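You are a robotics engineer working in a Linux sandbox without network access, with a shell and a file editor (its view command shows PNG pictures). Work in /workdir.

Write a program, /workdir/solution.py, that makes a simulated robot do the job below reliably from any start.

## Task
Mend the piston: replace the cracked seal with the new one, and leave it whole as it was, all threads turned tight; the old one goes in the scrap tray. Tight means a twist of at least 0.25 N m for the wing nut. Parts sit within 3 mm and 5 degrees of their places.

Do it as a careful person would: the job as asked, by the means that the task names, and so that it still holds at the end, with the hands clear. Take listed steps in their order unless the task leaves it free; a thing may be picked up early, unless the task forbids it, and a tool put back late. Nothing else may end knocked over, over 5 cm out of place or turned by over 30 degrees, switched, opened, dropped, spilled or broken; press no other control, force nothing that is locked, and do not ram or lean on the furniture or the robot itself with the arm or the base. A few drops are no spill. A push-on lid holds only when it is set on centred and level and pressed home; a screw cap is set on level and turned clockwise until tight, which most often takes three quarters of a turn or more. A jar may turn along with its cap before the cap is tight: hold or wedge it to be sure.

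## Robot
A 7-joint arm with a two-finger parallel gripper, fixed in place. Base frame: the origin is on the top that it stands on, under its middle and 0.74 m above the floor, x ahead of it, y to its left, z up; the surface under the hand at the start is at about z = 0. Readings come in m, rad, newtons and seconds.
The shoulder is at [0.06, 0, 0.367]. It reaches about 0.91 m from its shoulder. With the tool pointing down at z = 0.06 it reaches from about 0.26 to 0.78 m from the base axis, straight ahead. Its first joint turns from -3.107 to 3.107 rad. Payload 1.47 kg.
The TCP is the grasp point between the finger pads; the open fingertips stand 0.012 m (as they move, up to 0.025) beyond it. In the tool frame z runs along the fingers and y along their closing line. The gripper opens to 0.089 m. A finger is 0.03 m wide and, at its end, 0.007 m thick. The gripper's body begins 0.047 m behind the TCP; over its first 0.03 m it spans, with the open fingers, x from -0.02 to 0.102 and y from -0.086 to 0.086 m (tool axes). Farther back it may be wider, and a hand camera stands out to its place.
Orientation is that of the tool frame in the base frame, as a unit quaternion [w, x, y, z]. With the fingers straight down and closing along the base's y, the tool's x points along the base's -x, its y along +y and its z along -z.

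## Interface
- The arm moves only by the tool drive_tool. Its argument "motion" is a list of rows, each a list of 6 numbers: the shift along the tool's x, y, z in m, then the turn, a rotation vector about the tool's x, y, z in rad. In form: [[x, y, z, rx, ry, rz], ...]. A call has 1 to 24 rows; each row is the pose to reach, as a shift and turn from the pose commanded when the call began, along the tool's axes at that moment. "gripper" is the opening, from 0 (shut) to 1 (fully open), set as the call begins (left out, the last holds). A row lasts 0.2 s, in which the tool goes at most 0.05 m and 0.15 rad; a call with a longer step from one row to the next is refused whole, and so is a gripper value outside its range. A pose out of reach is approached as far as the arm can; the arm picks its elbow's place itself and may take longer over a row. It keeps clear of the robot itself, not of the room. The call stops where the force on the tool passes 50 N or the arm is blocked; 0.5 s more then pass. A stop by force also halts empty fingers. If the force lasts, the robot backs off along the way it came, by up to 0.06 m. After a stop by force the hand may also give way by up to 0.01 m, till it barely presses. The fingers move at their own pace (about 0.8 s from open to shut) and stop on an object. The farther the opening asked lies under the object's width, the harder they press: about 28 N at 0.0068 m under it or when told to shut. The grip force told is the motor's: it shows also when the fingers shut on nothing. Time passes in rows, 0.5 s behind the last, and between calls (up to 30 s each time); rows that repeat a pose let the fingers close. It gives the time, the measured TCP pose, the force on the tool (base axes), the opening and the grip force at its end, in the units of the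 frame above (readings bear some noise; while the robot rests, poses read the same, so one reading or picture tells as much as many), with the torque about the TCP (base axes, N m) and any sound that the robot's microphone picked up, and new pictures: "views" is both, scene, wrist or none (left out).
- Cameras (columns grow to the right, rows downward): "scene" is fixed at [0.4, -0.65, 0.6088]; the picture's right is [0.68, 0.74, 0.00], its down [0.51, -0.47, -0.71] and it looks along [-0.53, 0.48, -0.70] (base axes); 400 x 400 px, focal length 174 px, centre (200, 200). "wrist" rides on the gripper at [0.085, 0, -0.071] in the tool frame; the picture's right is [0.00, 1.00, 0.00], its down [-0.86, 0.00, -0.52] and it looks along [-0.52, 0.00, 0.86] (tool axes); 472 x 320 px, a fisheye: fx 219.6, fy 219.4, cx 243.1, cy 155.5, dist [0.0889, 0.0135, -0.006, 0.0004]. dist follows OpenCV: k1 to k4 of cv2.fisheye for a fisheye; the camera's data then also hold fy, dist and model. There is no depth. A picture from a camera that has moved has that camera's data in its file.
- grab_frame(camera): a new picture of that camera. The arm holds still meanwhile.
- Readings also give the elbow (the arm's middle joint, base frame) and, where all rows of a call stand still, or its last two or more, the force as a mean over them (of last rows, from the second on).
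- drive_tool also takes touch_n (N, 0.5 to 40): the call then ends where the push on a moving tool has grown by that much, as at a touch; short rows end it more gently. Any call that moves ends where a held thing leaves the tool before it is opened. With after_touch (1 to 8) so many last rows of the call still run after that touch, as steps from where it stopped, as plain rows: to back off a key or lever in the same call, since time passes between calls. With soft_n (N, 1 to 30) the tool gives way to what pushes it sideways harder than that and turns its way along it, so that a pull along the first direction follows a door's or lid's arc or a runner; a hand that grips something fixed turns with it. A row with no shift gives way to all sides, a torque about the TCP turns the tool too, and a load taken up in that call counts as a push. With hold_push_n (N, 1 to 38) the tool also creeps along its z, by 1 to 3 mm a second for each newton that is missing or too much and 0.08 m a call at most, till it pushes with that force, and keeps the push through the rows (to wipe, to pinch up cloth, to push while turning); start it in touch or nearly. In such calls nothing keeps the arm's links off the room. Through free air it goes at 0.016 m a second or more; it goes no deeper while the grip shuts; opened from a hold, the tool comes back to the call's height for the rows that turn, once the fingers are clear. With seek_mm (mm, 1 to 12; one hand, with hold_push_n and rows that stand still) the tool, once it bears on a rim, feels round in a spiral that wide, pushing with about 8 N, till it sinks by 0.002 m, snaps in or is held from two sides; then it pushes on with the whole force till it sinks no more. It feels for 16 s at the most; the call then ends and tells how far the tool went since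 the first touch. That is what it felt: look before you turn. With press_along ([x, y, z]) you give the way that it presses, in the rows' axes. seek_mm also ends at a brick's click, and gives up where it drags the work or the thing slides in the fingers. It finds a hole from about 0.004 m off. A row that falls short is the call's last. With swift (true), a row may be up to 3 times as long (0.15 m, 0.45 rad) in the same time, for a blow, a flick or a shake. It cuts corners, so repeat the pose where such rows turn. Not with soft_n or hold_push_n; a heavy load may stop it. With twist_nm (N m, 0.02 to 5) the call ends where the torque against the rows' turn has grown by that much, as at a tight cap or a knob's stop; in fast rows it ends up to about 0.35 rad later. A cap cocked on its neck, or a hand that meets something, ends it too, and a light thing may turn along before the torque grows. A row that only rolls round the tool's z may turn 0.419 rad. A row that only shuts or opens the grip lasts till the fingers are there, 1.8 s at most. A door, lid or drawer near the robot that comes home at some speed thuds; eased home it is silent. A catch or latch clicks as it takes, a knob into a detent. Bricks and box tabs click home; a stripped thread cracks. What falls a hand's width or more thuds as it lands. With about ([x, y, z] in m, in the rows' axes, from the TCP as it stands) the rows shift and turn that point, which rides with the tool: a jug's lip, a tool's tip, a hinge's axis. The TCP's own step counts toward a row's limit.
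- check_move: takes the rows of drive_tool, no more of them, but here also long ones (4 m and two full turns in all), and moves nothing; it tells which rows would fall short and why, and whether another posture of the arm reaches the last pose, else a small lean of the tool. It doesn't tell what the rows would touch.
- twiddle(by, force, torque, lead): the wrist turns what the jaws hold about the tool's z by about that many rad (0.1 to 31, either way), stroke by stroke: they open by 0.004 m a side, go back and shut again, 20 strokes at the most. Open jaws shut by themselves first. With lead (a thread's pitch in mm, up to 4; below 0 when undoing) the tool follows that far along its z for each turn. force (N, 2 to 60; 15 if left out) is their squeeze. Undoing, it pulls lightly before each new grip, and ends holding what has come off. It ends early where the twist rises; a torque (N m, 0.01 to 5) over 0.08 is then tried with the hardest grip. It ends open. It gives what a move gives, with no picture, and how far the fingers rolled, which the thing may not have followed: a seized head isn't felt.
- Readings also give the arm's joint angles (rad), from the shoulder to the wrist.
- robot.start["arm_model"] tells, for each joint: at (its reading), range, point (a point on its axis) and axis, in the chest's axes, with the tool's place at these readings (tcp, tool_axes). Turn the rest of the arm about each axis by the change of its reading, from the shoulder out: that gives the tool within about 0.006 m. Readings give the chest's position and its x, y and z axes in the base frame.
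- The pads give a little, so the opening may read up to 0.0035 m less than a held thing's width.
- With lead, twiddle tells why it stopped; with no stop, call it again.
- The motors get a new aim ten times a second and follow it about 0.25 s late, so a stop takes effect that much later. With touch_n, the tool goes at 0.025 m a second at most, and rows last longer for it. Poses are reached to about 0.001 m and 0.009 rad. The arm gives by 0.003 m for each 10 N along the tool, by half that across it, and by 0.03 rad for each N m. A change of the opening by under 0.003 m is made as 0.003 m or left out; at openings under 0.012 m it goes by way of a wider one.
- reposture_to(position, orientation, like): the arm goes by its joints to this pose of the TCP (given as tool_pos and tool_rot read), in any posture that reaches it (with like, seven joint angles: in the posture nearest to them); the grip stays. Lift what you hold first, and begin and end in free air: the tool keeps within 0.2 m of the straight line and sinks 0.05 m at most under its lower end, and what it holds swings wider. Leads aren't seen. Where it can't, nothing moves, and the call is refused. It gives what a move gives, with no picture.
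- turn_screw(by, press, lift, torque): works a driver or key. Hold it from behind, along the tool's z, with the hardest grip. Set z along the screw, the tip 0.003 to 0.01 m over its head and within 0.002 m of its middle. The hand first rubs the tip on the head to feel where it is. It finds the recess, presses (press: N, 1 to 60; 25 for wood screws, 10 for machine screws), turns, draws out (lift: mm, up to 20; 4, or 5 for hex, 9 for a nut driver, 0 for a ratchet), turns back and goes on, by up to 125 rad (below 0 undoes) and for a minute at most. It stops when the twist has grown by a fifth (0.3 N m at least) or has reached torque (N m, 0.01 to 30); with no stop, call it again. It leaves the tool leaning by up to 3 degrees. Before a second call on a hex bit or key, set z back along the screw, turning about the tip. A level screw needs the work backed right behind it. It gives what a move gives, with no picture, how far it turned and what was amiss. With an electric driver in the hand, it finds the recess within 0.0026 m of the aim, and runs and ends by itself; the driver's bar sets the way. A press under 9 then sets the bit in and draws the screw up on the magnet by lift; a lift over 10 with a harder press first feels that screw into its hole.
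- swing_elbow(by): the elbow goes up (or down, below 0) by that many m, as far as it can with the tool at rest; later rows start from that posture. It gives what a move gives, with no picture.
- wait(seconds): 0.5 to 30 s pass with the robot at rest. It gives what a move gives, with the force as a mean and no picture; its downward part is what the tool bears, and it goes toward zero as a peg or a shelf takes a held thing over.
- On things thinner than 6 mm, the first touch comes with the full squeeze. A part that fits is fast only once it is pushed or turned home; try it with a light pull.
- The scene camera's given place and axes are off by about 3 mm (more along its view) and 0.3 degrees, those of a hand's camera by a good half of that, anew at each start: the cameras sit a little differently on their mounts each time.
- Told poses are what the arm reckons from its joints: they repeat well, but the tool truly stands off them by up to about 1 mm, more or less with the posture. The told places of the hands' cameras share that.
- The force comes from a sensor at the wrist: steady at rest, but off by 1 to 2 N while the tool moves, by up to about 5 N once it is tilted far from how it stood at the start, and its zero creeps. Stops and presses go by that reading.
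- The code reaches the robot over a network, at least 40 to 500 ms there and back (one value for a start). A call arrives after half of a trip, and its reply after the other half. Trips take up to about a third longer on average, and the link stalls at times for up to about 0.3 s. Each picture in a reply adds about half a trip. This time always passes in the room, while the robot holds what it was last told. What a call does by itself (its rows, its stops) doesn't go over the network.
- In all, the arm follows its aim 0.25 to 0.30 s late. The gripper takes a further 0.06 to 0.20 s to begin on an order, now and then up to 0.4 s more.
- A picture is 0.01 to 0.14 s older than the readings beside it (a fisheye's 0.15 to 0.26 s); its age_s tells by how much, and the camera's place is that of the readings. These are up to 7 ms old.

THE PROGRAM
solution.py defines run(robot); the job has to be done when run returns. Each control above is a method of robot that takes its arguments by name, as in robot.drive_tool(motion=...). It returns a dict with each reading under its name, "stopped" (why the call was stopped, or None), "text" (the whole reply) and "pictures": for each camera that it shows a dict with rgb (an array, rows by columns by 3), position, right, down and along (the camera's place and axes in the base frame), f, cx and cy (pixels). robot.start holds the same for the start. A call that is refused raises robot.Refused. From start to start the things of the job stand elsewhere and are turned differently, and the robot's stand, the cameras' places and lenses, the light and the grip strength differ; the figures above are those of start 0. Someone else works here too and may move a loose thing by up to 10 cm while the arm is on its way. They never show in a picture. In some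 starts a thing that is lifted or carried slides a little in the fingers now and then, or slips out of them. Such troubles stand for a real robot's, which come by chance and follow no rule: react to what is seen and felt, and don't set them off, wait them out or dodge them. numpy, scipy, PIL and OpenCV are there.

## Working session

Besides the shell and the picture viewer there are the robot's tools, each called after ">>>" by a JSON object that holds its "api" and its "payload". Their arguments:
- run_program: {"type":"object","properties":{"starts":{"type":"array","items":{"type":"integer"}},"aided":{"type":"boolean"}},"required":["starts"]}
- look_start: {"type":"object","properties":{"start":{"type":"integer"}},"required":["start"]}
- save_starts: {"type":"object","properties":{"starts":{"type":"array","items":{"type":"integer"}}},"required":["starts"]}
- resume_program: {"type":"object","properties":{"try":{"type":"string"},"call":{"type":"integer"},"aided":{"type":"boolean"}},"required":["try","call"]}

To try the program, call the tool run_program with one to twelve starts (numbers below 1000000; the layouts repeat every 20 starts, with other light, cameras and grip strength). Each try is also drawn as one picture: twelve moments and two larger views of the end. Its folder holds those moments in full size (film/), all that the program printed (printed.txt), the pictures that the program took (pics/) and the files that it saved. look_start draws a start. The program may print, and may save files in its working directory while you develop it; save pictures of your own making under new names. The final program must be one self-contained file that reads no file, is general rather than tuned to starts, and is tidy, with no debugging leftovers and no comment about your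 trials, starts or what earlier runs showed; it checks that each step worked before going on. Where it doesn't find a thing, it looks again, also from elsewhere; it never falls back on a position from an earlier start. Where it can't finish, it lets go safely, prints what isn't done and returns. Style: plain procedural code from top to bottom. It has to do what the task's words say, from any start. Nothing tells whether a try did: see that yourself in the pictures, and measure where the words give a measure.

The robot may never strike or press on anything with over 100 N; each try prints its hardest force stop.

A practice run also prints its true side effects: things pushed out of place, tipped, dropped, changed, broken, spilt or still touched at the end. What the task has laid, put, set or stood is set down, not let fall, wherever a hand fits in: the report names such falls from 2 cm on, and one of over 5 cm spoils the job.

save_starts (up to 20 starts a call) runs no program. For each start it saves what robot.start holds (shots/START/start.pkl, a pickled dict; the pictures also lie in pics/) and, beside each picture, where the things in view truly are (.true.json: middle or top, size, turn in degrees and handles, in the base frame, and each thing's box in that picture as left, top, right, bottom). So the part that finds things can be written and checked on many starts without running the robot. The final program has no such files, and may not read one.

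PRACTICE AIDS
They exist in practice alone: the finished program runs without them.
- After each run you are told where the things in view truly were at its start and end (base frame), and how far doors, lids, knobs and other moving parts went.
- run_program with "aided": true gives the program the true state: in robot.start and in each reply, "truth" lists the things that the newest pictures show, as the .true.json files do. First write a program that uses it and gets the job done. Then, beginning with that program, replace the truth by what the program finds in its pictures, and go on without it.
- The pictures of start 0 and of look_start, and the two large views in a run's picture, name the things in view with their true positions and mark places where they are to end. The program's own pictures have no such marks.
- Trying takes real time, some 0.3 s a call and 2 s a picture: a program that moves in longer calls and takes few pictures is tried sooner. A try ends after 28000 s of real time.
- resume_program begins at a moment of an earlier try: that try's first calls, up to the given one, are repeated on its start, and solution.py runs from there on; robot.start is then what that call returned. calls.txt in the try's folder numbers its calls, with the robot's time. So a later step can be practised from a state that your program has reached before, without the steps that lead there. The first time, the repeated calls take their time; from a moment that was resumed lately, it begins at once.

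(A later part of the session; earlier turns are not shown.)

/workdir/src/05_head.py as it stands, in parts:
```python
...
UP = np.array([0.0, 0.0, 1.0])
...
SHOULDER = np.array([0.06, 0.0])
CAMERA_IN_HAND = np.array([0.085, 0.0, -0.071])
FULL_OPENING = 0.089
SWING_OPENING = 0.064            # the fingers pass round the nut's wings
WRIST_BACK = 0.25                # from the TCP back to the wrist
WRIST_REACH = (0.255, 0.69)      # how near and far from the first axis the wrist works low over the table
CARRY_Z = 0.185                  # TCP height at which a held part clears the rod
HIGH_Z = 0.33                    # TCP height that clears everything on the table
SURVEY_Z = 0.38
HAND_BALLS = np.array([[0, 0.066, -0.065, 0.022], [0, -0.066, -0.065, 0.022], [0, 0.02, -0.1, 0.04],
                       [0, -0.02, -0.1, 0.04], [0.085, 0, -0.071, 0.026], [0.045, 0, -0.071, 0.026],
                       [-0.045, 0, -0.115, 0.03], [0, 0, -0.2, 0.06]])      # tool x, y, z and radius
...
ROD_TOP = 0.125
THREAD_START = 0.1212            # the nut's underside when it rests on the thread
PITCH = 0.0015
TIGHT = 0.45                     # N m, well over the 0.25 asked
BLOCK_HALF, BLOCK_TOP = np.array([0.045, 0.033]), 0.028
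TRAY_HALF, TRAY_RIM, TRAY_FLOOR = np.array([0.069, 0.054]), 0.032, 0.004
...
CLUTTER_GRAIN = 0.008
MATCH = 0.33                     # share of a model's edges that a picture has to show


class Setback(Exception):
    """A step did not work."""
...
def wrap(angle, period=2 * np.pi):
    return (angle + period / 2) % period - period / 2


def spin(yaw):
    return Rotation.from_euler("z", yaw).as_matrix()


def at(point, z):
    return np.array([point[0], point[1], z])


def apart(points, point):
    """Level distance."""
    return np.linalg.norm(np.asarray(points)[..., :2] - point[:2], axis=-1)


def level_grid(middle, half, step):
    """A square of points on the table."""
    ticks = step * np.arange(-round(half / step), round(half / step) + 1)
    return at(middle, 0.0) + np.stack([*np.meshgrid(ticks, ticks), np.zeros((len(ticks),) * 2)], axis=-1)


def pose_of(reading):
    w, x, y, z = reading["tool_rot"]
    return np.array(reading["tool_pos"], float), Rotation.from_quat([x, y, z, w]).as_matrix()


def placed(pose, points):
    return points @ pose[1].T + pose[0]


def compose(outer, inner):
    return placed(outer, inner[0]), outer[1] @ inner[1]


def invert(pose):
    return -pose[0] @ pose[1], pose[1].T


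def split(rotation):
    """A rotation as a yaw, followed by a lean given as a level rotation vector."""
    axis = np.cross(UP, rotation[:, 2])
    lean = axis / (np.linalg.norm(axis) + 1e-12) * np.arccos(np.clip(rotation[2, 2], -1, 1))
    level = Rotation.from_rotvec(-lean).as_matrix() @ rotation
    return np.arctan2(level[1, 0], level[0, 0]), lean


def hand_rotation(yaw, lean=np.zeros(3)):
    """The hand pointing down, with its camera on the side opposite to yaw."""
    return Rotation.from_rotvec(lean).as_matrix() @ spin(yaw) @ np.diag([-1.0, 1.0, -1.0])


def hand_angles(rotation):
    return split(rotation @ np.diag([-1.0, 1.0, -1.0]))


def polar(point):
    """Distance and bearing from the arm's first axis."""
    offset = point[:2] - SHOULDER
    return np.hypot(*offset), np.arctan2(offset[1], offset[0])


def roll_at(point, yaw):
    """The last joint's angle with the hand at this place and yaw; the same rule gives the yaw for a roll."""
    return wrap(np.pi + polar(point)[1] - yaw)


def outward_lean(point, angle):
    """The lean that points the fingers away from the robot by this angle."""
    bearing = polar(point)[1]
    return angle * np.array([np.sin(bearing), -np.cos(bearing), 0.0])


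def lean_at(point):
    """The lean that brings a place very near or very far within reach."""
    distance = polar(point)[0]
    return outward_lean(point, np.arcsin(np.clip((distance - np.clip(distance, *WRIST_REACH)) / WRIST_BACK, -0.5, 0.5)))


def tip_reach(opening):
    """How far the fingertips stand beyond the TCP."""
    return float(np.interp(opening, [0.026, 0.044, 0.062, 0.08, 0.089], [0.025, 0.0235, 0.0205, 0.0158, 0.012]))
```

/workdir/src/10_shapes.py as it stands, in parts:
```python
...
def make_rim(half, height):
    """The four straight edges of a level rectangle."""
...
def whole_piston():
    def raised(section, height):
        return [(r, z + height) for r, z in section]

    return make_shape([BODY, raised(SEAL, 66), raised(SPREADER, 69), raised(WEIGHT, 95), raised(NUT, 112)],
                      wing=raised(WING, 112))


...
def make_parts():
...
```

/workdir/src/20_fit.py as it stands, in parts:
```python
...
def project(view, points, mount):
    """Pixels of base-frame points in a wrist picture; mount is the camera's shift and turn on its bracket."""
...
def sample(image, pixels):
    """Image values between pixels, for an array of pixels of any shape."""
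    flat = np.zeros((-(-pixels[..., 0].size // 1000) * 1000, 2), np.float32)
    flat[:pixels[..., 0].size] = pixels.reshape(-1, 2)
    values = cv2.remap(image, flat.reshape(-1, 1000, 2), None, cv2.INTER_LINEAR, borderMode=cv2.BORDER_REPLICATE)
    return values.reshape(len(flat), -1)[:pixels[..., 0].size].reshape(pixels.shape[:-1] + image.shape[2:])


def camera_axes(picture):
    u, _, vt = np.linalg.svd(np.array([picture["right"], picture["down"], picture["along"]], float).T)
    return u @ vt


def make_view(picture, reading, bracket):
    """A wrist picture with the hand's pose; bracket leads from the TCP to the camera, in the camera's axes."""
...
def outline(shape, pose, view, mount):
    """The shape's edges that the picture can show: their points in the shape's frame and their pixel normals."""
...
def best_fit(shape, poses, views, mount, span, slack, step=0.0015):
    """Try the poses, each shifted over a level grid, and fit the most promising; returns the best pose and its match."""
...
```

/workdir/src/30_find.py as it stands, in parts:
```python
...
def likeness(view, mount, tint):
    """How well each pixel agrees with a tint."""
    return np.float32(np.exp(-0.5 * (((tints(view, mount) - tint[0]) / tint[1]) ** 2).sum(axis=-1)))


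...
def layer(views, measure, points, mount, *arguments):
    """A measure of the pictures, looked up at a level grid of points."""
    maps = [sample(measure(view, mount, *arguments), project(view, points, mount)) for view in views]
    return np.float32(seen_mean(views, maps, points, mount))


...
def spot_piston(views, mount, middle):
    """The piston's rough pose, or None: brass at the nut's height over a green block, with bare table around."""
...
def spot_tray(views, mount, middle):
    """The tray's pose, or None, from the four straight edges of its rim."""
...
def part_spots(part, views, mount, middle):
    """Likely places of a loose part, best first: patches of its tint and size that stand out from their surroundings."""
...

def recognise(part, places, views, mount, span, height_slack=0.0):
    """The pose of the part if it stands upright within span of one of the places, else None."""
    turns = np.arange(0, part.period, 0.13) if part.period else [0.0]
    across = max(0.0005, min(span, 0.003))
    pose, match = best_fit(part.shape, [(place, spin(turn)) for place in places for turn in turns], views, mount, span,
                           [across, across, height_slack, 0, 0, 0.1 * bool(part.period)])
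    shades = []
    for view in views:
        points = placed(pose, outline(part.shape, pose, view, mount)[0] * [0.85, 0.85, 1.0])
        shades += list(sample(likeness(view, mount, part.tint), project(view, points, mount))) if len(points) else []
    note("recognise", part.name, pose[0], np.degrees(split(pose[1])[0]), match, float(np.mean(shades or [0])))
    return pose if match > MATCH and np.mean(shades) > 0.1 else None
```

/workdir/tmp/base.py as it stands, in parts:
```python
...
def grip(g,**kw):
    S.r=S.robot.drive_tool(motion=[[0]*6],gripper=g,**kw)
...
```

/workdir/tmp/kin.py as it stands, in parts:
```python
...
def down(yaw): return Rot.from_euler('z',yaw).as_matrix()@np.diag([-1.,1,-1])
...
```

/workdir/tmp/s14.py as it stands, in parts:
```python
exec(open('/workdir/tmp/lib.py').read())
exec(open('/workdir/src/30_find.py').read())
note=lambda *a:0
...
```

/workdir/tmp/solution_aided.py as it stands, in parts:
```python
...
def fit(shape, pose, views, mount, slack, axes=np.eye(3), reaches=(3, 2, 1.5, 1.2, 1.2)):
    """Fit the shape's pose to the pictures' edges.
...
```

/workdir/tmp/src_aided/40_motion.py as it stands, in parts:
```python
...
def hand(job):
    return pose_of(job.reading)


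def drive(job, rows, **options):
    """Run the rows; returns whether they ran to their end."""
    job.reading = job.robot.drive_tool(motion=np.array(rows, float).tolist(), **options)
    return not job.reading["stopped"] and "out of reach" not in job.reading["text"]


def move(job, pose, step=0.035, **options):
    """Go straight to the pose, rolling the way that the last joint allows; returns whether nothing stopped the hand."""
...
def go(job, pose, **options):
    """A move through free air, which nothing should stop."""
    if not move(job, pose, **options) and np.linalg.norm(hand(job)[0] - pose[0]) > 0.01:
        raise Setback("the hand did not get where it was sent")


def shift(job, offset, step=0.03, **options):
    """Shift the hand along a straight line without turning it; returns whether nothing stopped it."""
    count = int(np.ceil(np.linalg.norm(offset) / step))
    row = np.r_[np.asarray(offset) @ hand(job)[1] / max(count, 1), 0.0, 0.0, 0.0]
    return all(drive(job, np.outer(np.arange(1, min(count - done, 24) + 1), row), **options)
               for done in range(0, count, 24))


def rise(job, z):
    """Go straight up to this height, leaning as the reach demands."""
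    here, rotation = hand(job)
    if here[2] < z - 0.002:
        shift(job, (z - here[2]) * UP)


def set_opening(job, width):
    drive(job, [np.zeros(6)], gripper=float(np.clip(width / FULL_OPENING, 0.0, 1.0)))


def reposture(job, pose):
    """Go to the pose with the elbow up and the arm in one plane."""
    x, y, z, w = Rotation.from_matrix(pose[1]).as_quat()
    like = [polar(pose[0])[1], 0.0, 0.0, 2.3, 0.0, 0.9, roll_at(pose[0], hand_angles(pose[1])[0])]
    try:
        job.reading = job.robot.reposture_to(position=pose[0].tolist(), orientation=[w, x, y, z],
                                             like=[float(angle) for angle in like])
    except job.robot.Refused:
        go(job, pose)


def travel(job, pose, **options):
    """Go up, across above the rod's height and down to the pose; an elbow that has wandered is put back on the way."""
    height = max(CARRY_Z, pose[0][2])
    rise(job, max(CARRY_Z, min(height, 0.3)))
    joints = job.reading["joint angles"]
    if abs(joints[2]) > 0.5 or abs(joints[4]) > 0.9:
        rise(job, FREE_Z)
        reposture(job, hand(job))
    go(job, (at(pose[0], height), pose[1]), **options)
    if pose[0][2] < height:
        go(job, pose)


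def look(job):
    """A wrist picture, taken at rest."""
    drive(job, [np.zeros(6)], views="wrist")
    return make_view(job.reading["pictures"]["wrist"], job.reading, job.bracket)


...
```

```bash
cd /workdir && python - <<'E'
s=open('src/05_head.py').read()
s=s.replace('np.array([0.045, 0.033]), 0.028','np.array([0.042, 0.031]), 0.028\nLUG_HALF, LUG_TOP = np.array([0.066, 0.012]), 0.012')
s=s.replace('MATCH = 0.33                     # share of a model\'s edges that a picture has to show\n','WIDE_SEARCH = (6, 4, 3, 2, 1.5, 1.2, 1.2)      # pixels over which a fit looks for edges, round by round\n')
open('src/05_head.py','w').write(s)
s=open('src/30_find.py').read()
s=s.replace('''def recognise(part, places, views, mount, span, height_slack=0.0):''','''def recognise(job, part, places, views, span, height_slack=0.0):''')
s=s.replace('''for place in places for turn in turns], views, mount, span,
                           [across''','''for place in places for turn in turns], views, job.mount,
                           span, [across''')
s=s.replace('''outline(part.shape, pose, view, mount)[0] * [0.85, 0.85, 1.0])
        shades += list(sample(likeness(view, mount, part.tint), project(view, points, mount))) if len(points) else []''','''outline(part.shape, pose, view, job.mount)[0] * [0.85, 0.85, 1.0])
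        if len(points):
            shades += list(sample(likeness(view, job.mount, part.tint), project(view, points, job.mount)))''')
s=s.replace('match > MATCH and','match > job.least_match and')
open('src/30_find.py','w').write(s)

s=open('src/40_motion.py').read()
s=s[:s.index('def rise(')]+'''def rise(job, z):
    if hand(job)[0][2] < z - 0.002:
        shift(job, (z - hand(job)[0][2]) * UP)


def set_opening(job, width):
    drive(job, [np.zeros(6)], gripper=float(np.clip(width / FULL_OPENING, 0.0, 1.0)))


def reposture(job, pose):
    """Go to the pose with the elbow up and the arm in one plane."""
    x, y, z, w = Rotation.from_matrix(pose[1]).as_quat()
    like = [polar(pose[0])[1], 0.0, 0.0, 2.3, 0.0, 0.9, roll_at(pose[0], hand_angles(pose[1])[0])]
    try:
        job.reading = job.robot.reposture_to(position=pose[0].tolist(), orientation=[w, x, y, z],
                                             like=[float(angle) for angle in like])
    except job.robot.Refused:
        go(job, pose)


def travel(job, pose, **options):
    """Go up, across above whatever is in the way, and down to the pose; an elbow that has wandered is put back."""
    things = obstacles(job)
    tall = things[things[:, 2] > 0.14]
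    in_the_way = any((apart(tall, point) < 0.05).any() for point in np.linspace(hand(job)[0], pose[0], 15))
    height = max(HIGH_Z if in_the_way else CARRY_Z, pose[0][2])
    rise(job, min(height, HIGH_Z))
    joints = job.reading["joint angles"]
    if abs(joints[2]) > 0.5 or abs(joints[4]) > 0.9:
        rise(job, HIGH_Z)
        reposture(job, hand(job))
    if pose[0][2] < height:
        move(job, (at(pose[0], height), pose[1]), **options)
    go(job, pose, **options)


def look(job):
    """A wrist picture, taken at rest."""
    drive(job, [np.zeros(6)], views="wrist")
    return make_view(job.reading["pictures"]["wrist"], job.reading, job.bracket)


def hover(point, roll, z=CARRY_Z):
    return at(point, z), hand_rotation(roll_at(point, roll), lean_at(point))


def look_from(job, poses):
    views = []
    for pose in poses:
        travel(job, pose, gripper=1.0)
        views.append(look(job))
    return views


def survey_pose(bearing, distance):
    """High over the table, with the camera looking nearly straight down."""
    point = at(SHOULDER + distance * np.array([np.cos(bearing), np.sin(bearing)]), SURVEY_Z)
    return point, hand_rotation(np.pi + bearing, outward_lean(point, 0.43))


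def survey(job, bearing):
    """Pictures from five places around this bearing; the grip stays as it is."""
    views = []
    for offset, distance in ((-0.36, 0.47), (-0.18, 0.38), (0.0, 0.53), (0.36, 0.47), (0.18, 0.38)):
        travel(job, survey_pose(bearing + offset, distance))
        views.append(look(job))
    return views
'''
open('src/40_motion.py','w').write(s)
E
cat > src/35_room.py <<'E'
# ---------------------------------------------------------------- room on the table

def on_rod(job, part):
    return part.in_hand is None and apart(part.pose[0], job.rod) < 0.003


def in_tray(job, points, margin):
    return np.all(np.abs(placed(invert(job.tray), points)[..., :2]) < TRAY_HALF + margin, axis=-1)


def ring(middle, radius, height):
    return np.array([at(middle + spin(a) @ [radius, 0.0, 0.0], height) for a in np.arange(20) * np.pi / 10])


def obstacles(job, without=None, piston=True):
    """All that stands on the table, as columns (x, y, height). A thing of unknown kind counts as taller the wider it is."""
    if job.covered is None:
        return np.zeros((0, 3))
    grid = level_grid(job.rod, 0.48, CLUTTER_GRAIN)
    covered = job.covered & (apart(grid, job.rod) > 0.075) & ~in_tray(job, grid, 0.02)
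    columns = [placed(job.tray, make_rim(TRAY_HALF, TRAY_RIM).points)]
    if piston:
        columns += [placed(job.block, make_rim(half, top).points) for half, top in ((BLOCK_HALF, BLOCK_TOP), (LUG_HALF, LUG_TOP))]
        columns += [ring(job.rod, 0.026, job.parts.old_seal.seat), ring(job.rod, 0.005, ROD_TOP)]
    for part in vars(job.parts).values():
        if part.pose is not None and part.in_hand is None:
            covered &= apart(grid, part.pose[0]) > part.radius + 0.025
            if part is not without and (piston or not on_rod(job, part)):
                columns.append(ring(part.pose[0], part.radius, part.pose[0][2] + part.height))
    depth = cv2.distanceTransform(np.uint8(covered), cv2.DIST_L2, 3)[covered] * CLUTTER_GRAIN
    return np.vstack(columns + [np.c_[grid[covered][:, :2], np.minimum(0.01 + 1.6 * depth, 0.27)]])


def clearance(things, pose, opening):
    """The least gap between the hand and these columns."""
    tip = tip_reach(opening)
    fingers = [[x, side * (opening / 2 + out), tip - back, radius] for x in (-0.009, 0.009) for side in (-1, 1)
               for out, back, radius in ((0.004, 0.005, 0.006), (0.008, 0.03, 0.009))]
    balls = np.vstack([HAND_BALLS, fingers])
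    centres, things = placed(pose, balls[:, :3]), things[apart(things, pose[0]) < 0.2]
    level = np.linalg.norm(centres[:, None, :2] - things[:, :2], axis=-1)
    return float((np.hypot(level, np.maximum(centres[:, None, 2] - things[:, 2], 0)) - balls[:, 3:]).min(initial=0.1))


def ease(things, pose, opening):
    """How well a hand pose keeps clear of things, with the last joint near its middle."""
    return min(clearance(things, pose, opening), 0.025) - 0.002 * abs(roll_at(pose[0], hand_angles(pose[1])[0]))


def yaws_for(point, yaw=0.0, period=None):
    """The yaws that are as good as this one, if the last joint allows them."""
    step = period or np.pi / 12
    yaws = yaw + step * np.arange(round(2 * np.pi / step))
    return yaws[np.abs(roll_at(point, yaws)) < 2.6]


def parking_spot(job):
    """A patch of bare table in easy reach, near the piston."""
    things, spots = obstacles(job), level_grid(job.rod, 0.24, 0.015).reshape(-1, 3)
    spots = spots[(apart(spots, SHOULDER) > 0.29) & (apart(spots, SHOULDER) < 0.6) & ~in_tray(job, spots, 0.0)]
    return max(spots, key=lambda spot: min(apart(things, spot).min(), 0.085) - 0.15 * apart(spot, job.rod))
E
cat > src/45_search.py <<'E'
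# ---------------------------------------------------------------- looking for things

def find_piston(job):
    """Find the piston from above; close pictures from four sides then give its place and the camera's true mount."""
    first = polar(hand(job)[0])[1]
    rise(job, SURVEY_Z)
    reposture(job, survey_pose(first, 0.42))
    for bearing in first + np.array([0.0, 0.7, -0.7, 1.4, -1.4]):
        views = survey(job, bearing)
        pose = spot_piston(views, job.mount, views[2].place)
        if pose is None:
            continue
        go(job, hover(pose[0], -2.2, HIGH_Z))
        views = look_from(job, [hover(pose[0], roll, z) for roll, z in ((-2.2, 0.21), (-0.75, 0.185), (0.75, 0.21), (2.2, 0.185))])
        mount = job.mount
        for _ in range(3):
            pose, mount, match = fit(whole_piston(), pose, views, mount, [0.005, 0.005, 0, 0, 0, 0.1] + [0.002] * 3 + [0.003] * 3,
                                     reaches=WIDE_SEARCH)
        note("stack", pose[0], np.degrees(split(pose[1])[0]), mount, match)
        if match > 0.24:
            job.rod, job.rod_yaw, job.mount, job.least_match = pose[0], split(pose[1])[0], mount, 0.72 * match
            job.block, match = best_fit(make_rim(BLOCK_HALF, BLOCK_TOP), [(job.rod, spin(yaw)) for yaw in np.arange(0, np.pi, 0.05)],
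                                 views, mount, 0.0, [0, 0, 0, 0, 0, 0.1])
            note("block", np.degrees(split(job.block[1])[0]), match)
            for part in (job.parts.nut, job.parts.weight, job.parts.spreader, job.parts.old_seal):
                part.pose = (at(job.rod, part.seat), pose[1])
            return
    raise Setback("the piston is not to be seen")


def survey_table(job, offset=0.0):
    """Look over the table round the piston: note where the tray is and what is covered, and return the pictures."""
    for turn in (0.0, 0.5, -0.5):
        views = survey(job, polar(job.rod)[1] + offset + turn)
        tray = spot_tray(views, job.mount, job.rod)
        if tray is not None:
            job.tray = tray
            job.covered = layer(views, bareness, level_grid(job.rod, 0.48, CLUTTER_GRAIN) + 0.005 * UP, job.mount) < 0.27
            return views
    raise Setback("the scrap tray is not to be seen")


def see_on_rod(job, part):
    """Look at the rod from two sides; returns whether the part is on it, and notes how high."""
    roll = 0.9 if job.reading["joint angles"][6] > 0 else -0.9
    views = look_from(job, [hover(job.rod, roll), hover(job.rod, -roll)])
    pose = recognise(job, part, [at(job.rod, z) for z in np.arange(part.seat, ROD_TOP + 0.001, 0.002)], views, 0.0, 0.002)
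    if pose is not None:
        part.pose = (at(job.rod, pose[0][2]), pose[1])
    return pose is not None


def see_at(job, part, spot):
    """Look closely at a spot from two sides, if there is room to; returns whether the part lies there, and notes how."""
    part.pose = (spot, np.eye(3))
    things = obstacles(job, part)
    away = np.arctan2(*(job.rod - spot)[1::-1])
    rolls = sorted(np.clip(roll_at(spot, away + np.array([-0.7, 0.7])), -2.6, 2.6))
    poses = [hover(spot, roll) for roll in rolls]
    part.pose = None
    if not 0.15 < polar(spot)[0] < 0.8 or min(clearance(things, pose, FULL_OPENING) for pose in poses) < 0.01:
        return False
    heights = [0.003, BLOCK_TOP] if apart(spot, job.rod) < 0.055 else [0.003]
    part.pose = recognise(job, part, [at(spot, z) for z in heights], look_from(job, poses), 0.018, 0.004)
    if part.pose is not None and part.pose[0][2] < 0.002:
        part.pose[0][2] = 0.0
    return part.pose is not None


def find_on_table(job, part):
    """Search the table for a part, from farther round if need be."""
    part.pose = None
    others = [other.pose[0] for other in vars(job.parts).values() if other.pose is not None]
    for offset in (0.0, 0.5, -0.5):
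        spots = part_spots(part, survey_table(job, offset), job.mount, job.rod)
        for spot in sorted(spots[:4], key=lambda spot: (apart(others, spot) < 0.02).any()):
            if see_at(job, part, spot):
                return
    raise Setback(f"the {part.name} is not to be seen")
E
cat > src/50_handle.py <<'E'
# ---------------------------------------------------------------- holding a part

def holds(job, part):
    return abs(job.reading["opening"] - part.held_width) < 0.004


def grip_pose(part, yaw, width, pitch=0.0, aside=0.0):
    """The hand's pose for a grip, pitched about the closing line and set aside across it if asked."""
    rotation = hand_rotation(yaw, pitch * spin(yaw)[:, 1])
    tips = part.pose[0] + (part.tips + 0.012 * abs(pitch)) * UP + aside * spin(yaw)[:, 0]
    return tips - tip_reach(width) * rotation[:, 2], rotation


def choose_grip(job, part):
    """The best grip as its pose, its width and whether it is the plain, upright one that the rod needs."""
    spot, yaw = part.pose[0], split(part.pose[1])[0]
    if part is job.parts.nut:
        holds_at = [(turn, width, awkward) for skew, width, awkward in
                    ((0.0, part.width, 0.0), (0.35, part.width, 0.004), (-0.35, part.width, 0.004), (np.pi / 2, 0.051, 0.004))
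                    for turn in yaws_for(spot, yaw + skew, np.pi)]
    else:
        holds_at = [(turn, part.width, 0.0) for turn in yaws_for(spot)]
    things, grips = obstacles(job, part, piston=not on_rod(job, part)), []
    for turn, width, awkward in holds_at:
        for pitch, aside in [(pitch, aside) for pitch in (0.0, 0.2, -0.2, 0.4, -0.4) for aside in (0.0, 0.006, -0.006)]:
            pose, trouble = grip_pose(part, turn, width, pitch, aside), awkward + 0.01 * abs(pitch) + 0.6 * abs(aside)
            wrist = polar(pose[0] - WRIST_BACK * pose[1][:, 2])[0]
            if (trouble == 0 or not on_rod(job, part)) and (on_rod(job, part) or WRIST_REACH[0] < wrist < WRIST_REACH[1]):
                room = clearance(things, pose, width + 0.02)
                grips.append((ease(things, pose, width + 0.02) - trouble + 0.03 * (trouble == 0 and room > 0.004),
                              room, pose, width, trouble == 0))
    _, room, pose, width, plain = max(grips, key=lambda grip: grip[0], default=(0, -1, None, None, None))
    note("grip", part.name, room, width, plain, None if pose is None else np.degrees(hand_angles(pose[1])[1]).round())
    if room < -0.004 and not on_rod(job, part):
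        raise Setback(f"there is no room to take the {part.name}")
    return pose, width, plain


def fit_in_hand(job, part, view, guess):
    """The held part's pose in the tool frame as the picture shows it: it can slide and swivel between the pads."""
    pose, _, match = fit(part.shape, compose(view.tool, guess), [view], job.mount, [0.003, 0.0002, 0.003, 0, 0.1, 0],
                         axes=view.tool[1], reaches=WIDE_SEARCH)
    note("in hand", part.name, match)
    return compose(invert(view.tool), pose)


def grasp(job, part, pose, width):
    """Come down to the pose, shut the fingers and note how the part lies in them."""
    if not move(job, pose, step=0.005, touch_n=5) and hand(job)[0][2] > pose[0][2] + 0.003:
        raise Setback(f"the fingers met something on the way to the {part.name}")
    set_opening(job, 0.0)
    part.held_width = width
    if not holds(job, part):
        raise Setback(f"the fingers did not close on the {part.name}")
    view = look(job)
    seen = fit(part.shape, part.pose, [view], job.mount, [0.001, 0.001, 0, 0, 0, 0.05 * bool(part.period)])[0]
    part.in_hand = compose(invert(view.tool), seen)
    part.in_hand[0][1] = 0.0
    part.seen_in_hand = fit_in_hand(job, part, view, part.in_hand)


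def check_grip(job, part):
    """Make sure that the part is still held, and follow it if it has slid."""
    if not holds(job, part):
        raise Setback(f"the {part.name} slipped out of the fingers")
    seen = fit_in_hand(job, part, look(job), part.seen_in_hand)
    slide = compose(seen, invert(part.seen_in_hand))
    note("check", part.name, seen[0] - part.seen_in_hand[0], Rotation.from_matrix(slide[1]).as_rotvec())
    if np.linalg.norm(seen[0] - part.seen_in_hand[0]) > 0.001 or Rotation.from_matrix(slide[1]).magnitude() > 0.04:
        part.in_hand, part.seen_in_hand = compose(slide, part.in_hand), seen


def held_pose(job, part):
    return compose(hand(job), part.in_hand)


def hand_for(part, point, yaw):
    """The hand's pose that holds the part at this point and yaw, as upright as the reach allows."""
    return compose((point, Rotation.from_rotvec(lean_at(point)).as_matrix() @ spin(yaw)), invert(part.in_hand))


def yaw_in_hand(part):
    return split(np.diag([-1.0, 1.0, -1.0]) @ part.in_hand[1])[0]


def roomiest_yaw(job, part, point, yaws):
    """Of these yaws of the hand, the one with most room to set the held part at the point; returns the part's yaw."""
    things = obstacles(job, part, piston=apart(point, job.rod) > 0.003)
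    return max(yaws + yaw_in_hand(part), key=lambda yaw: ease(things, hand_for(part, point, yaw), part.held_width + 0.012))


def feel_down(job, part, z, step=0.0007, force=2.5):
    """Lower the held part to this height at most; returns whether it touched something."""
    touched = not shift(job, (z - held_pose(job, part)[0][2]) * UP, step=step, touch_n=force)
    if not holds(job, part):
        raise Setback(f"the {part.name} slipped out of the fingers")
    return touched


def let_go(job, part, point):
    """Leave the part at this point: open a little and rise clear."""
    part.pose, part.in_hand = (point, spin(split(held_pose(job, part)[1])[0])), None
    set_opening(job, part.held_width + 0.012)
    shift(job, 0.03 * UP, step=0.01)


# ---------------------------------------------------------------- taking and placing

def set_down(job, part, point, yaw):
    """Set the held part down gently on what lies at this point."""
    travel(job, hand_for(part, point + 0.035 * UP, yaw))
    check_grip(job, part)
    if not move(job, hand_for(part, point + (0.007 + 0.03 * np.linalg.norm(lean_at(point))) * UP, yaw), step=0.005, touch_n=4):
        raise Setback(f"the {part.name} could not be lowered to its place")
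    if not feel_down(job, part, point[2] - 0.01):
        raise Setback(f"the {part.name} met nothing to stand on")
    note("set down", part.name, held_pose(job, part)[0])
    let_go(job, part, at(held_pose(job, part)[0], point[2]))


def park(job, part):
    spot = parking_spot(job)
    set_down(job, part, spot, roomiest_yaw(job, part, spot, yaws_for(spot)))


def pick_up(job, part):
    """Take the part from the table, after a last look from just above it; from an awkward place it is first moved clear."""
    for _ in range(3):
        (position, rotation), width, _ = choose_grip(job, part)
        travel(job, (position + 0.05 * UP, rotation), gripper=min(1.0, (width + 0.03) / FULL_OPENING))
        seen = recognise(job, part, [part.pose[0]], [look(job)], 0.006)
        if seen is None:
            raise Setback(f"the {part.name} is not where it was")
        part.pose = seen
        pose, width, plain = choose_grip(job, part)
        above = (pose[0] + 0.028 * UP, pose[1])
        approach = go if Rotation.from_matrix(rotation.T @ pose[1]).magnitude() < 0.3 else travel
        approach(job, above, gripper=min(1.0, (width + 0.02) / FULL_OPENING))
        grasp(job, part, pose, width)
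        rise(job, CARRY_Z)
        if plain:
            return
        park(job, part)
    raise Setback(f"the {part.name} cannot be gripped upright")


def grasp_on_rod(job, part, pose):
    travel(job, (at(pose[0], max(pose[0][2] + 0.025, 0.15)), pose[1]), gripper=min(1.0, (part.width + 0.02) / FULL_OPENING))
    grasp(job, part, pose, part.width)


def lift_off(job, part):
    """Take the part off the rod."""
    grasp_on_rod(job, part, choose_grip(job, part)[0])
    if not shift(job, (CARRY_Z - hand(job)[0][2]) * UP, step=0.005, touch_n=25):
        raise Setback(f"the {part.name} " + ("does not come off the rod" if holds(job, part) else "slipped out of the fingers"))


def find_hole(job, part, yaw, depth):
    """Feel the held part onto the rod: its end is tapered, so the search circles the spot where the part sank lowest."""
    travel(job, hand_for(part, at(job.rod, ROD_TOP + 0.025), yaw))
    middle, lowest, misses, snug = job.rod, np.inf, 0, part is job.parts.new_seal
    for _ in range(24):
        spot = middle + spin(2.4 * misses) @ [0.0007 * np.sqrt(misses), 0.0, 0.0]
        go(job, hand_for(part, at(spot, ROD_TOP + 0.008), yaw), step=0.01)
        check_grip(job, part)
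        go(job, hand_for(part, at(spot, ROD_TOP + 0.003), yaw), step=0.003)
        feel_down(job, part, ROD_TOP - (0.013 if snug else 0.008), step=0.0005, force=14 if snug else 3)
        foot = held_pose(job, part)[0]
        note("probe", part.name, spot - job.rod, foot - job.rod, job.reading["ft_force"])
        if foot[2] < ROD_TOP - depth:
            return
        middle, lowest, misses = (foot, foot[2], 1) if foot[2] < lowest - 0.0005 else (middle, lowest, misses + 1)
    raise Setback(f"the {part.name} does not go onto the rod")


def slide_home(job, part, yaw):
    """Slide the held part down the rod until it is seated, and leave it there."""
    move(job, hand_for(part, at(job.rod, part.seat + 0.004), yaw), step=0.002, touch_n=6)
    feel_down(job, part, part.seat - 0.006, force=8 if part is job.parts.new_seal else 3)
    note("seated", part.name, held_pose(job, part)[0] - job.rod, job.reading["ft_force"])
    let_go(job, part, at(job.rod, part.seat))
E
cat > src/60_nut.py <<'E'
# ---------------------------------------------------------------- the wing nut

def turn_nut(job, angle, step=0.14, **options):
    """Turn the held nut (anticlockwise if positive) and follow its thread; returns whether nothing stopped it."""
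    count = int(np.ceil(abs(angle) / step))
    row = -angle / count * np.array([0, 0, PITCH / (2 * np.pi), 0, 0, 1.0])
    before = hand_angles(hand(job)[1])[0]
    done = all(drive(job, np.outer(np.arange(1, min(count - k, 24) + 1), row), **options) for k in range(0, count, 24))
    turned = angle if done else angle / 2 + wrap(hand_angles(hand(job)[1])[0] - before - angle / 2)
    nut = job.parts.nut
    nut.pose = (nut.pose[0] + turned / (2 * np.pi) * PITCH * UP, spin(turned) @ nut.pose[1])
    if not holds(job, nut):
        raise Setback("the wing nut slipped out of the fingers")
    return done


def regrip_nut(job, roll):
    """Take the nut on the rod by its hub, wings between the pads, with the last joint as near this roll as may be."""
    nut = job.parts.nut
    wanted = roll_at(job.rod, roll)
    pose = grip_pose(nut, wanted + wrap(split(nut.pose[1])[0] - wanted, np.pi), nut.width)
    if np.linalg.norm(hand(job)[0] - pose[0]) > 0.01:
        travel(job, (pose[0] + 0.025 * UP, pose[1]), gripper=SWING_OPENING / FULL_OPENING)
    else:
        set_opening(job, SWING_OPENING)
    go(job, pose, step=0.01)
    set_opening(job, 0.0)
    nut.held_width = nut.width
    if not holds(job, nut):
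        raise Setback("the fingers did not close on the wing nut")


def roll_now(job):
    return roll_at(job.rod, hand_angles(hand(job)[1])[0])


def nut_is_free(job):
    """A light pull tells whether the thread holds the nut; a free nut is set back on the rod's end."""
    free = shift(job, 0.005 * UP, step=0.0005, touch_n=4)
    if free:
        shift(job, -0.005 * UP, step=0.0007, touch_n=2.5)
    return free


def unscrew(job):
    """Turn the nut off the thread and leave it resting on the rod's end."""
    nut = job.parts.nut
    for _ in range(24):
        regrip_nut(job, STROKE_END - 0.6)
        turn_nut(job, roll_now(job) + STROKE_END)
        if nut.pose[0][2] > THREAD_START - PITCH / 2 and nut_is_free(job):
            set_opening(job, SWING_OPENING)
            shift(job, 0.03 * UP, step=0.01)
            seen = recognise(job, nut, [at(job.rod, THREAD_START)], [look(job)], 0.0)
            if seen is None:
                raise Setback("the wing nut does not rest on the rod's end")
            nut.pose = seen
            return
    raise Setback("the wing nut does not come off")


def start_nut(job):
    """Set the held nut on the rod's end and give it its first turn."""
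    nut = job.parts.nut
    yaw = roll_at(job.rod, -1.1) + yaw_in_hand(nut)
    find_hole(job, nut, yaw, 0.002)
    nut.pose, nut.in_hand = (at(job.rod, THREAD_START), spin(yaw)), None
    turn_nut(job, roll_now(job) - STROKE_END)


def screw_down(job):
    """Run the nut down its thread and tighten it."""
    nut = job.parts.nut
    for stroke in range(20):
        regrip_nut(job, 0.6 - STROKE_END)
        ran = turn_nut(job, roll_now(job) - STROKE_END, step=0.14 if nut.pose[0][2] > nut.seat + PITCH else 0.06, twist_nm=0.1)
        note("do up", nut.pose[0][2], job.reading["opening"], job.reading["moment"], job.reading["ft_force"], ran)
        if stroke == 1 and ran and nut_is_free(job):
            raise Setback("the wing nut has not taken the thread")
        if not ran and nut.pose[0][2] < nut.seat + 2 * PITCH:
            break
    twists = [0.0]
    while min(twists[-2:]) < TIGHT:
        if len(twists) > 200:
            raise Setback("the wing nut does not get tight")
        if roll_now(job) > 2.5:
            regrip_nut(job, 0.6 - STROKE_END)
        turn_nut(job, -0.08 if twists[-1] < 0.1 else -0.04 if twists[-1] < 0.3 else -0.015, step=0.02)
        twists.append(job.reading["moment"][2])
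    note("tight", np.round(twists, 2).tolist())
    set_opening(job, SWING_OPENING)
    rise(job, CARRY_Z)
E
cat > src/70_job.py <<'E'
# ---------------------------------------------------------------- the steps of the job

def take(job, part):
    if not on_rod(job, part):
        return pick_up(job, part)
    if part is job.parts.nut:
        unscrew(job)
    lift_off(job, part)


def lay_aside(job, part):
    if on_rod(job, part):
        take(job, part)
        park(job, part)


def lies_in_tray(job, part):
    return part.pose[0][2] < TRAY_RIM / 2 and in_tray(job, part.pose[0], 0.006 - part.radius)


def scrap(job, part):
    """Set the part down in the tray, which is looked at again on arrival, and see that it lies there."""
    survey_table(job)
    if not lies_in_tray(job, part):
        take(job, part)
        middle = at(job.tray[0], TRAY_FLOOR)
        yaw = roomiest_yaw(job, part, middle, yaws_for(middle, split(job.tray[1])[0] + np.pi / 2, np.pi))
        travel(job, hand_for(part, middle + 0.06 * UP, yaw))
        _, match = best_fit(make_rim(TRAY_HALF, TRAY_RIM), [job.tray], [look(job)], job.mount, 0.004, [0.003, 0.003, 0, 0, 0, 0.03])
        note("tray again", match)
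        if match < 0.6 * job.least_match:
            raise Setback("the scrap tray is not where it was")
        set_down(job, part, middle, yaw)
    if not (see_at(job, part, part.pose[0]) and lies_in_tray(job, part)):
        raise Setback(f"the {part.name} is not in the scrap tray")


def fit_on(job, part):
    """Put the part on the rod and see that it is home; one that sits high or askew is gripped anew and pressed."""
    if not on_rod(job, part):
        pick_up(job, part)
        yaw = roomiest_yaw(job, part, at(job.rod, part.seat), yaws_for(job.rod, job.rod_yaw - yaw_in_hand(part), part.period))
        find_hole(job, part, yaw, 0.005)
        slide_home(job, part, yaw)
        job.last_roll = roll_now(job)
    below = job.parts.new_seal.pose[0][2] - job.parts.new_seal.seat
    for allowed in (0.0012, 0.0018, 0.0025):
        if not see_on_rod(job, part):
            raise Setback(f"the {part.name} is not on the rod")
        askew = wrap(split(part.pose[1])[0] - job.rod_yaw, part.period) if part.period else 0.0
        if part.pose[0][2] < part.seat + allowed + (0.0 if part is job.parts.new_seal else 0.0015) and abs(askew) < 0.06:
            return
        job.last_roll -= np.copysign(np.pi / 2, job.last_roll)
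        grasp_on_rod(job, part, grip_pose(part, roll_at(job.rod, job.last_roll), part.width))
        slide_home(job, part, split(held_pose(job, part)[1])[0] - askew)
    raise Setback(f"the {part.name} does not sit home")


def screw_on(job, nut):
    if on_rod(job, nut) and nut.pose[0][2] > THREAD_START + 0.0015:
        lift_off(job, nut)
        park(job, nut)
    if not on_rod(job, nut):
        pick_up(job, nut)
        start_nut(job)
    screw_down(job)
    if not see_on_rod(job, nut) or nut.pose[0][2] > nut.seat + 0.0025:
        raise Setback("the wing nut is not down on the valve weight")


def free_hand(job, part):
    """Get the hand empty and up: a part that is still held is set down on the table."""
    if part.in_hand is not None and holds(job, part):
        if shift(job, max(CARRY_Z - hand(job)[0][2], 0.0) * UP, step=0.005, touch_n=25):
            survey_table(job)
            return park(job, part)
    part.in_hand = None
    set_opening(job, max(job.reading["opening"] + 0.012, part.width + 0.012))
    rise(job, CARRY_Z)


def persist(job, step, part):
    """Do a step; after each setback the part is looked for anew."""
    for attempt in range(10):
        try:
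            if attempt:
                free_hand(job, part)
                if not see_on_rod(job, part):
                    find_on_table(job, part)
            return step(job, part)
        except (Setback, job.robot.Refused) as setback:
            print(f"Setback: {setback}.")
            note("SETBACK", setback)
    raise Setback(f"the {part.name} could not be handled")


def run(robot):
    start, parts = robot.start, make_parts()
    job = SimpleNamespace(robot=robot, reading=start, parts=parts, mount=np.zeros(6), covered=None, last_roll=0.0,
                          bracket=pose_of(start)[1] @ CAMERA_IN_HAND @ camera_axes(start["pictures"]["wrist"]))
    steps = [(lay_aside, parts.nut), (lay_aside, parts.weight), (lay_aside, parts.spreader), (scrap, parts.old_seal),
             (fit_on, parts.new_seal), (fit_on, parts.spreader), (fit_on, parts.weight), (screw_on, parts.nut)]
    try:
        find_piston(job)
        find_on_table(job, parts.new_seal)
        while steps:
            note("=====", steps[0][0].__name__, steps[0][1].name)
            persist(job, *steps[0])
            steps.pop(0)
        print("The piston is mended.")
    except (Setback, robot.Refused) as setback:
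        print(f"Stopped: {setback}. Not done:", ", ".join(f"{step.__name__} {part.name}" for step, part in steps))
    rise(job, HIGH_Z)
E
cat > src/90_spy.py <<'E'
import pickle, time, traceback
LOG = open("log.txt", "w", buffering=1)
RECORD = []
TRUTH = {}
TAG = ["start"]


def note(*items):
    def short(x):
        if isinstance(x, np.ndarray): return str(np.round(x * 1000, 1))
        if isinstance(x, float): return "%.4f" % x
        return str(x).replace("array", "")
    if items[0] == "=====": TAG[0] = items[1] + " " + items[2]
    if items[0] == "stack": RECORD.append(("mount", 0, dict(mount=items[3], rod=items[1])))
    print(*[short(x) for x in items], file=LOG)


class Spy:
    def __init__(self, robot):
        self.robot, self.start, self.Refused, self.calls = robot, robot.start, robot.Refused, 0
        self.take(robot.start)

    def take(self, r):
        for t in r.get("truth", []):
            if "centre" in t:
                old = TRUTH.get(t["name"])
                TRUTH[t["name"]] = t
                if old and (np.abs(np.array(old["centre"]) - t["centre"]).max() > 0.0015 or abs(old["tilt"] - t["tilt"]) > 1):
                    inhand = (np.array(t["centre"]) - pose_of(r)[0]) @ pose_of(r)[1]
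                    note("      truth", t["name"], t["centre"], t["yaw"], t["tilt"], inhand if np.linalg.norm(inhand) < 0.06 else "")
        if r.get("pictures"):
            RECORD.append((TAG[0], self.calls, {k: v for k, v in r.items() if k != "arm_model"}))

    def __getattr__(self, name):
        def call(**kw):
            r = getattr(self.robot, name)(**kw)
            self.calls += 1
            extra = [l for l in r["text"].split("\n") if l.split(":")[0] not in ('time_s', 'tool_pos', 'tool_rot', 'ft_force', 'moment', 'opening', 'gripper_force', 'joint angles', 'elbow', "joints allow a turn about the tool's z of", 'chest position', 'chest axes', 'mean force')]
            extra = " ".join(extra).replace("the force on the tool changed by as much as was asked; the commanded pose now lies on the row's line, as far along as the tool got", "TOUCH")
            if "tool_pos" in r:
                print("   #%d" % self.calls, name[:5], r["time_s"], np.round(pose_of(r)[0] * 1000, 1), "y%.0f" % np.degrees(hand_angles(pose_of(r)[1])[0]), r["opening"], r["ft_force"], r["moment"][2], extra[:200], file=LOG)
            self.take(r)
            return r
        return call


plain_run = run


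def run(robot):
    try:
        plain_run(Spy(robot))
    except Exception:
        note(traceback.format_exc()); print(traceback.format_exc()[-200:])
    note("cpu", time.process_time())
    pickle.dump(RECORD, open("record.pkl", "wb"))
E
sed -i 's/^TIGHT = .*/&\nSTROKE_END = np.pi \/ 2 + 0.3      # the last joint'"'"'s angle at the end of a stroke on the nut/' src/05_head.py
cat > dev.sh <<'E'
./build.sh 05_head 10_shapes 20_fit 30_find 35_room 40_motion 45_search 50_handle 60_nut 70_job 90_spy
python -m pyflakes solution.py 2>&1 | head
E
chmod +x dev.sh; ./dev.sh
```

```text
built 1207 lines
python3.13: No module named pyflakes
```

```bash
cd /workdir && python - <<'E'
s=open('src/50_handle.py').read()
s=s.replace('''    feel_down(job, part, part.seat - 0.006, force=8 if part is job.parts.new_seal else 3)
''','''    feel_down(job, part, part.seat - 0.006, force=max(15 - job.reading["ft_force"][2], 5) if part is job.parts.new_seal else 3)
''')
open('src/50_handle.py','w').write(s)
s=open('src/70_job.py').read()
s=s.replace('''    below = job.parts.new_seal.pose[0][2] - job.parts.new_seal.seat
''','').replace('''    if on_rod(job, part):
        take(job, part)
        park''','''    if on_rod(job, part) or in_tray(job, part.pose[0], 0.0):
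        take(job, part)
        park''')
open('src/70_job.py','w').write(s)
E
cat > tmp/undef.py <<'E'
import ast,builtins,sys
src=open('/workdir/solution.py').read(); t=ast.parse(src)
top={n.name for n in t.body if isinstance(n,(ast.FunctionDef,ast.ClassDef))}
for n in t.body:
    if isinstance(n,(ast.Import,ast.ImportFrom)): top|={(a.asname or a.name).split('.')[0] for a in n.names}
    if isinstance(n,ast.Assign): top|={x.id for tt in n.targets for x in ast.walk(tt) if isinstance(x,ast.Name)}
used=set()
for f in t.body:
    loc={x.id for x in ast.walk(f) if isinstance(x,ast.Name) and isinstance(x.ctx,ast.Store)}|{x.arg for x in ast.walk(f) if isinstance(x,ast.arg)}|{x.name for x in ast.walk(f) if isinstance(x,(ast.FunctionDef,ast.ExceptHandler))}
    loads={x.id for x in ast.walk(f) if isinstance(x,ast.Name) and isinstance(x.ctx,ast.Load)}
    used|=loads
    for u in loads-loc-top-set(dir(builtins)): print('undefined',u,'in',getattr(f,'name',f.lineno))
    if isinstance(f,ast.FunctionDef):
        for u in loc-loads-{f.name,'_',None}: print('unused local',u,'in',f.name)
        for u in (loc&top)-{f.name}: print('shadows',u,'in',f.name)
print('unused top',top-used-{'run'})
E
sed -i 's/^python -m pyflakes.*/python tmp\/undef.py/' dev.sh; ./dev.sh
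```

```text
built 1206 lines
shadows shift in nearest_edges
unused top set()
```

>>> {"api": "run_program", "payload": {"starts": [0,12,6,13], "aided": true}}

```text
start 0: the program ran to its end; ended at 945 s after 385 calls; force stops 0; side effects: none; picture: runs/017_start0/film.png
truly, at the start (base frame, m): piston body middle [0.141, -0.354, 0.059], turned 135.0 degrees; seal middle [0.028, -0.36, 0.009], turned -116.0 degrees; spreader middle [0.141, -0.354, 0.082], turned 135.0 degrees; valve weight middle [0.141, -0.354, 0.104], turned 135.0 degrees; wing nut middle [0.141, -0.354, 0.125], turned 135.0 degrees; cracked seal middle [0.141, -0.354, 0.074], turned 135.0 degrees; scrap tray top [0.222, -0.53, 0.004], turned 138.0 degrees; leaflet middle [-0.103, -0.534, 0.133], turned 124.0 degrees
truly, at the end (base frame, m): seal middle [0.141, -0.353, 0.074], turned -71.0 degrees; spreader middle [0.141, -0.354, 0.082], turned -164.0 degrees; valve weight middle [0.142, -0.354, 0.104], turned -161.0 degrees; wing nut middle [0.141, -0.354, 0.125], turned 152.0 degrees; cracked seal middle [0.219, -0.529, 0.013], turned 78.0 degrees; scrap tray top [0.222, -0.53, 0.004], turned 138.0 degrees; scrap tray middle [0.222, -0.53, 0.016], turned 138.0 degrees; leaflet middle [-0.103, -0.534, 0.133], turned 124.0 degrees; frog middle [0.255, -0.071, 0.038], turned 147.0 degrees
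Setback: the valve weight is not where it was.
The piston is mended.

start 12: the program ran to its end; ended at 829 s after 380 calls; force stops 0; side effects: none; picture: runs/017_start12/film.png
truly, at the start (base frame, m): piston body middle [0.3, -0.2, 0.059], turned -180.0 degrees; seal middle [0.244, -0.025, 0.009], turned -71.0 degrees; spreader middle [0.3, -0.2, 0.082], turned -180.0 degrees; valve weight middle [0.3, -0.2, 0.104], turned -180.0 degrees; wing nut middle [0.3, -0.2, 0.125], turned -180.0 degrees; cracked seal middle [0.3, -0.2, 0.074], turned -180.0 degrees; scrap tray top [0.473, -0.061, 0.004], turned 170.0 degrees; leaflet middle [0.275, -0.411, 0.133], turned 178.0 degrees
truly, at the end (base frame, m): seal middle [0.3, -0.199, 0.074], turned -71.0 degrees; spreader middle [0.299, -0.2, 0.082], turned 179.0 degrees; valve weight middle [0.301, -0.2, 0.104], turned 149.0 degrees; wing nut middle [0.3, -0.2, 0.125], turned -171.0 degrees; cracked seal middle [0.471, -0.06, 0.013], turned -55.0 degrees; scrap tray top [0.473, -0.061, 0.004], turned 170.0 degrees; leaflet middle [0.275, -0.411, 0.133], turned 178.0 degrees; scrap tray middle [0.473, -0.061, 0.016], turned 170.0 degrees; frog middle [0.18, 0.08, 0.038], turned -168.0 degrees
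The piston is mended.

start 6: the program ran to its end; ended at 872 s after 429 calls; force stops 0; side effects: none; picture: runs/017_start6/film.png
truly, at the start (base frame, m): seal middle [0.285, -0.313, 0.009], turned 106.0 degrees; spreader middle [0.177, -0.389, 0.082], turned 135.0 degrees; valve weight middle [0.177, -0.389, 0.104], turned 135.0 degrees; wing nut middle [0.177, -0.389, 0.125], turned 135.0 degrees; cracked seal middle [0.177, -0.389, 0.074], turned 135.0 degrees; scrap tray top [0.407, -0.412, 0.004], turned 165.0 degrees; leaflet middle [0.055, -0.566, 0.133], turned 139.0 degrees; scrap tray middle [0.407, -0.412, 0.016], turned 165.0 degrees
truly, at the end (base frame, m): seal middle [0.176, -0.389, 0.074], turned 30.0 degrees; spreader middle [0.177, -0.389, 0.082], turned 133.0 degrees; valve weight middle [0.177, -0.389, 0.104], turned 118.0 degrees; wing nut middle [0.177, -0.389, 0.125], turned 150.0 degrees; cracked seal middle [0.401, -0.413, 0.013], turned 104.0 degrees; scrap tray top [0.407, -0.412, 0.004], turned 165.0 degrees; leaflet middle [0.055, -0.566, 0.133], turned 139.0 degrees; scrap tray middle [0.407, -0.412, 0.016], turned 165.0 degrees; frog middle [0.29, -0.106, 0.038], turned 147.0 degrees
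Setback: the wing nut slipped out of the fingers.
The piston is mended.

start 13: the program ran to its end; ended at 892 s after 368 calls; force stops 0; side effects: none; picture: runs/017_start13/film.png
truly, at the start (base frame, m): seal middle [0.313, -0.444, 0.009], turned -3.0 degrees; spreader middle [0.177, -0.46, 0.082], turned 135.0 degrees; valve weight middle [0.177, -0.46, 0.104], turned 135.0 degrees; wing nut middle [0.177, -0.46, 0.125], turned 135.0 degrees; cracked seal middle [0.177, -0.46, 0.074], turned 135.0 degrees; scrap tray top [0.245, -0.674, 0.004], turned 130.0 degrees; frog middle [0.29, -0.177, 0.038], turned 147.0 degrees
truly, at the end (base frame, m): seal middle [0.177, -0.459, 0.074], turned -18.0 degrees; spreader middle [0.177, -0.46, 0.082], turned 134.0 degrees; valve weight middle [0.176, -0.46, 0.104], turned 134.0 degrees; wing nut middle [0.177, -0.46, 0.125], turned 148.0 degrees; cracked seal middle [0.242, -0.672, 0.013], turned 70.0 degrees; scrap tray top [0.245, -0.674, 0.004], turned 130.0 degrees; scrap tray middle [0.245, -0.674, 0.016], turned 130.0 degrees; leaflet middle [-0.015, -0.758, 0.133], turned 132.0 degrees; frog middle [0.29, -0.177, 0.038], turned 147.0 degrees
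The piston is mended.
```

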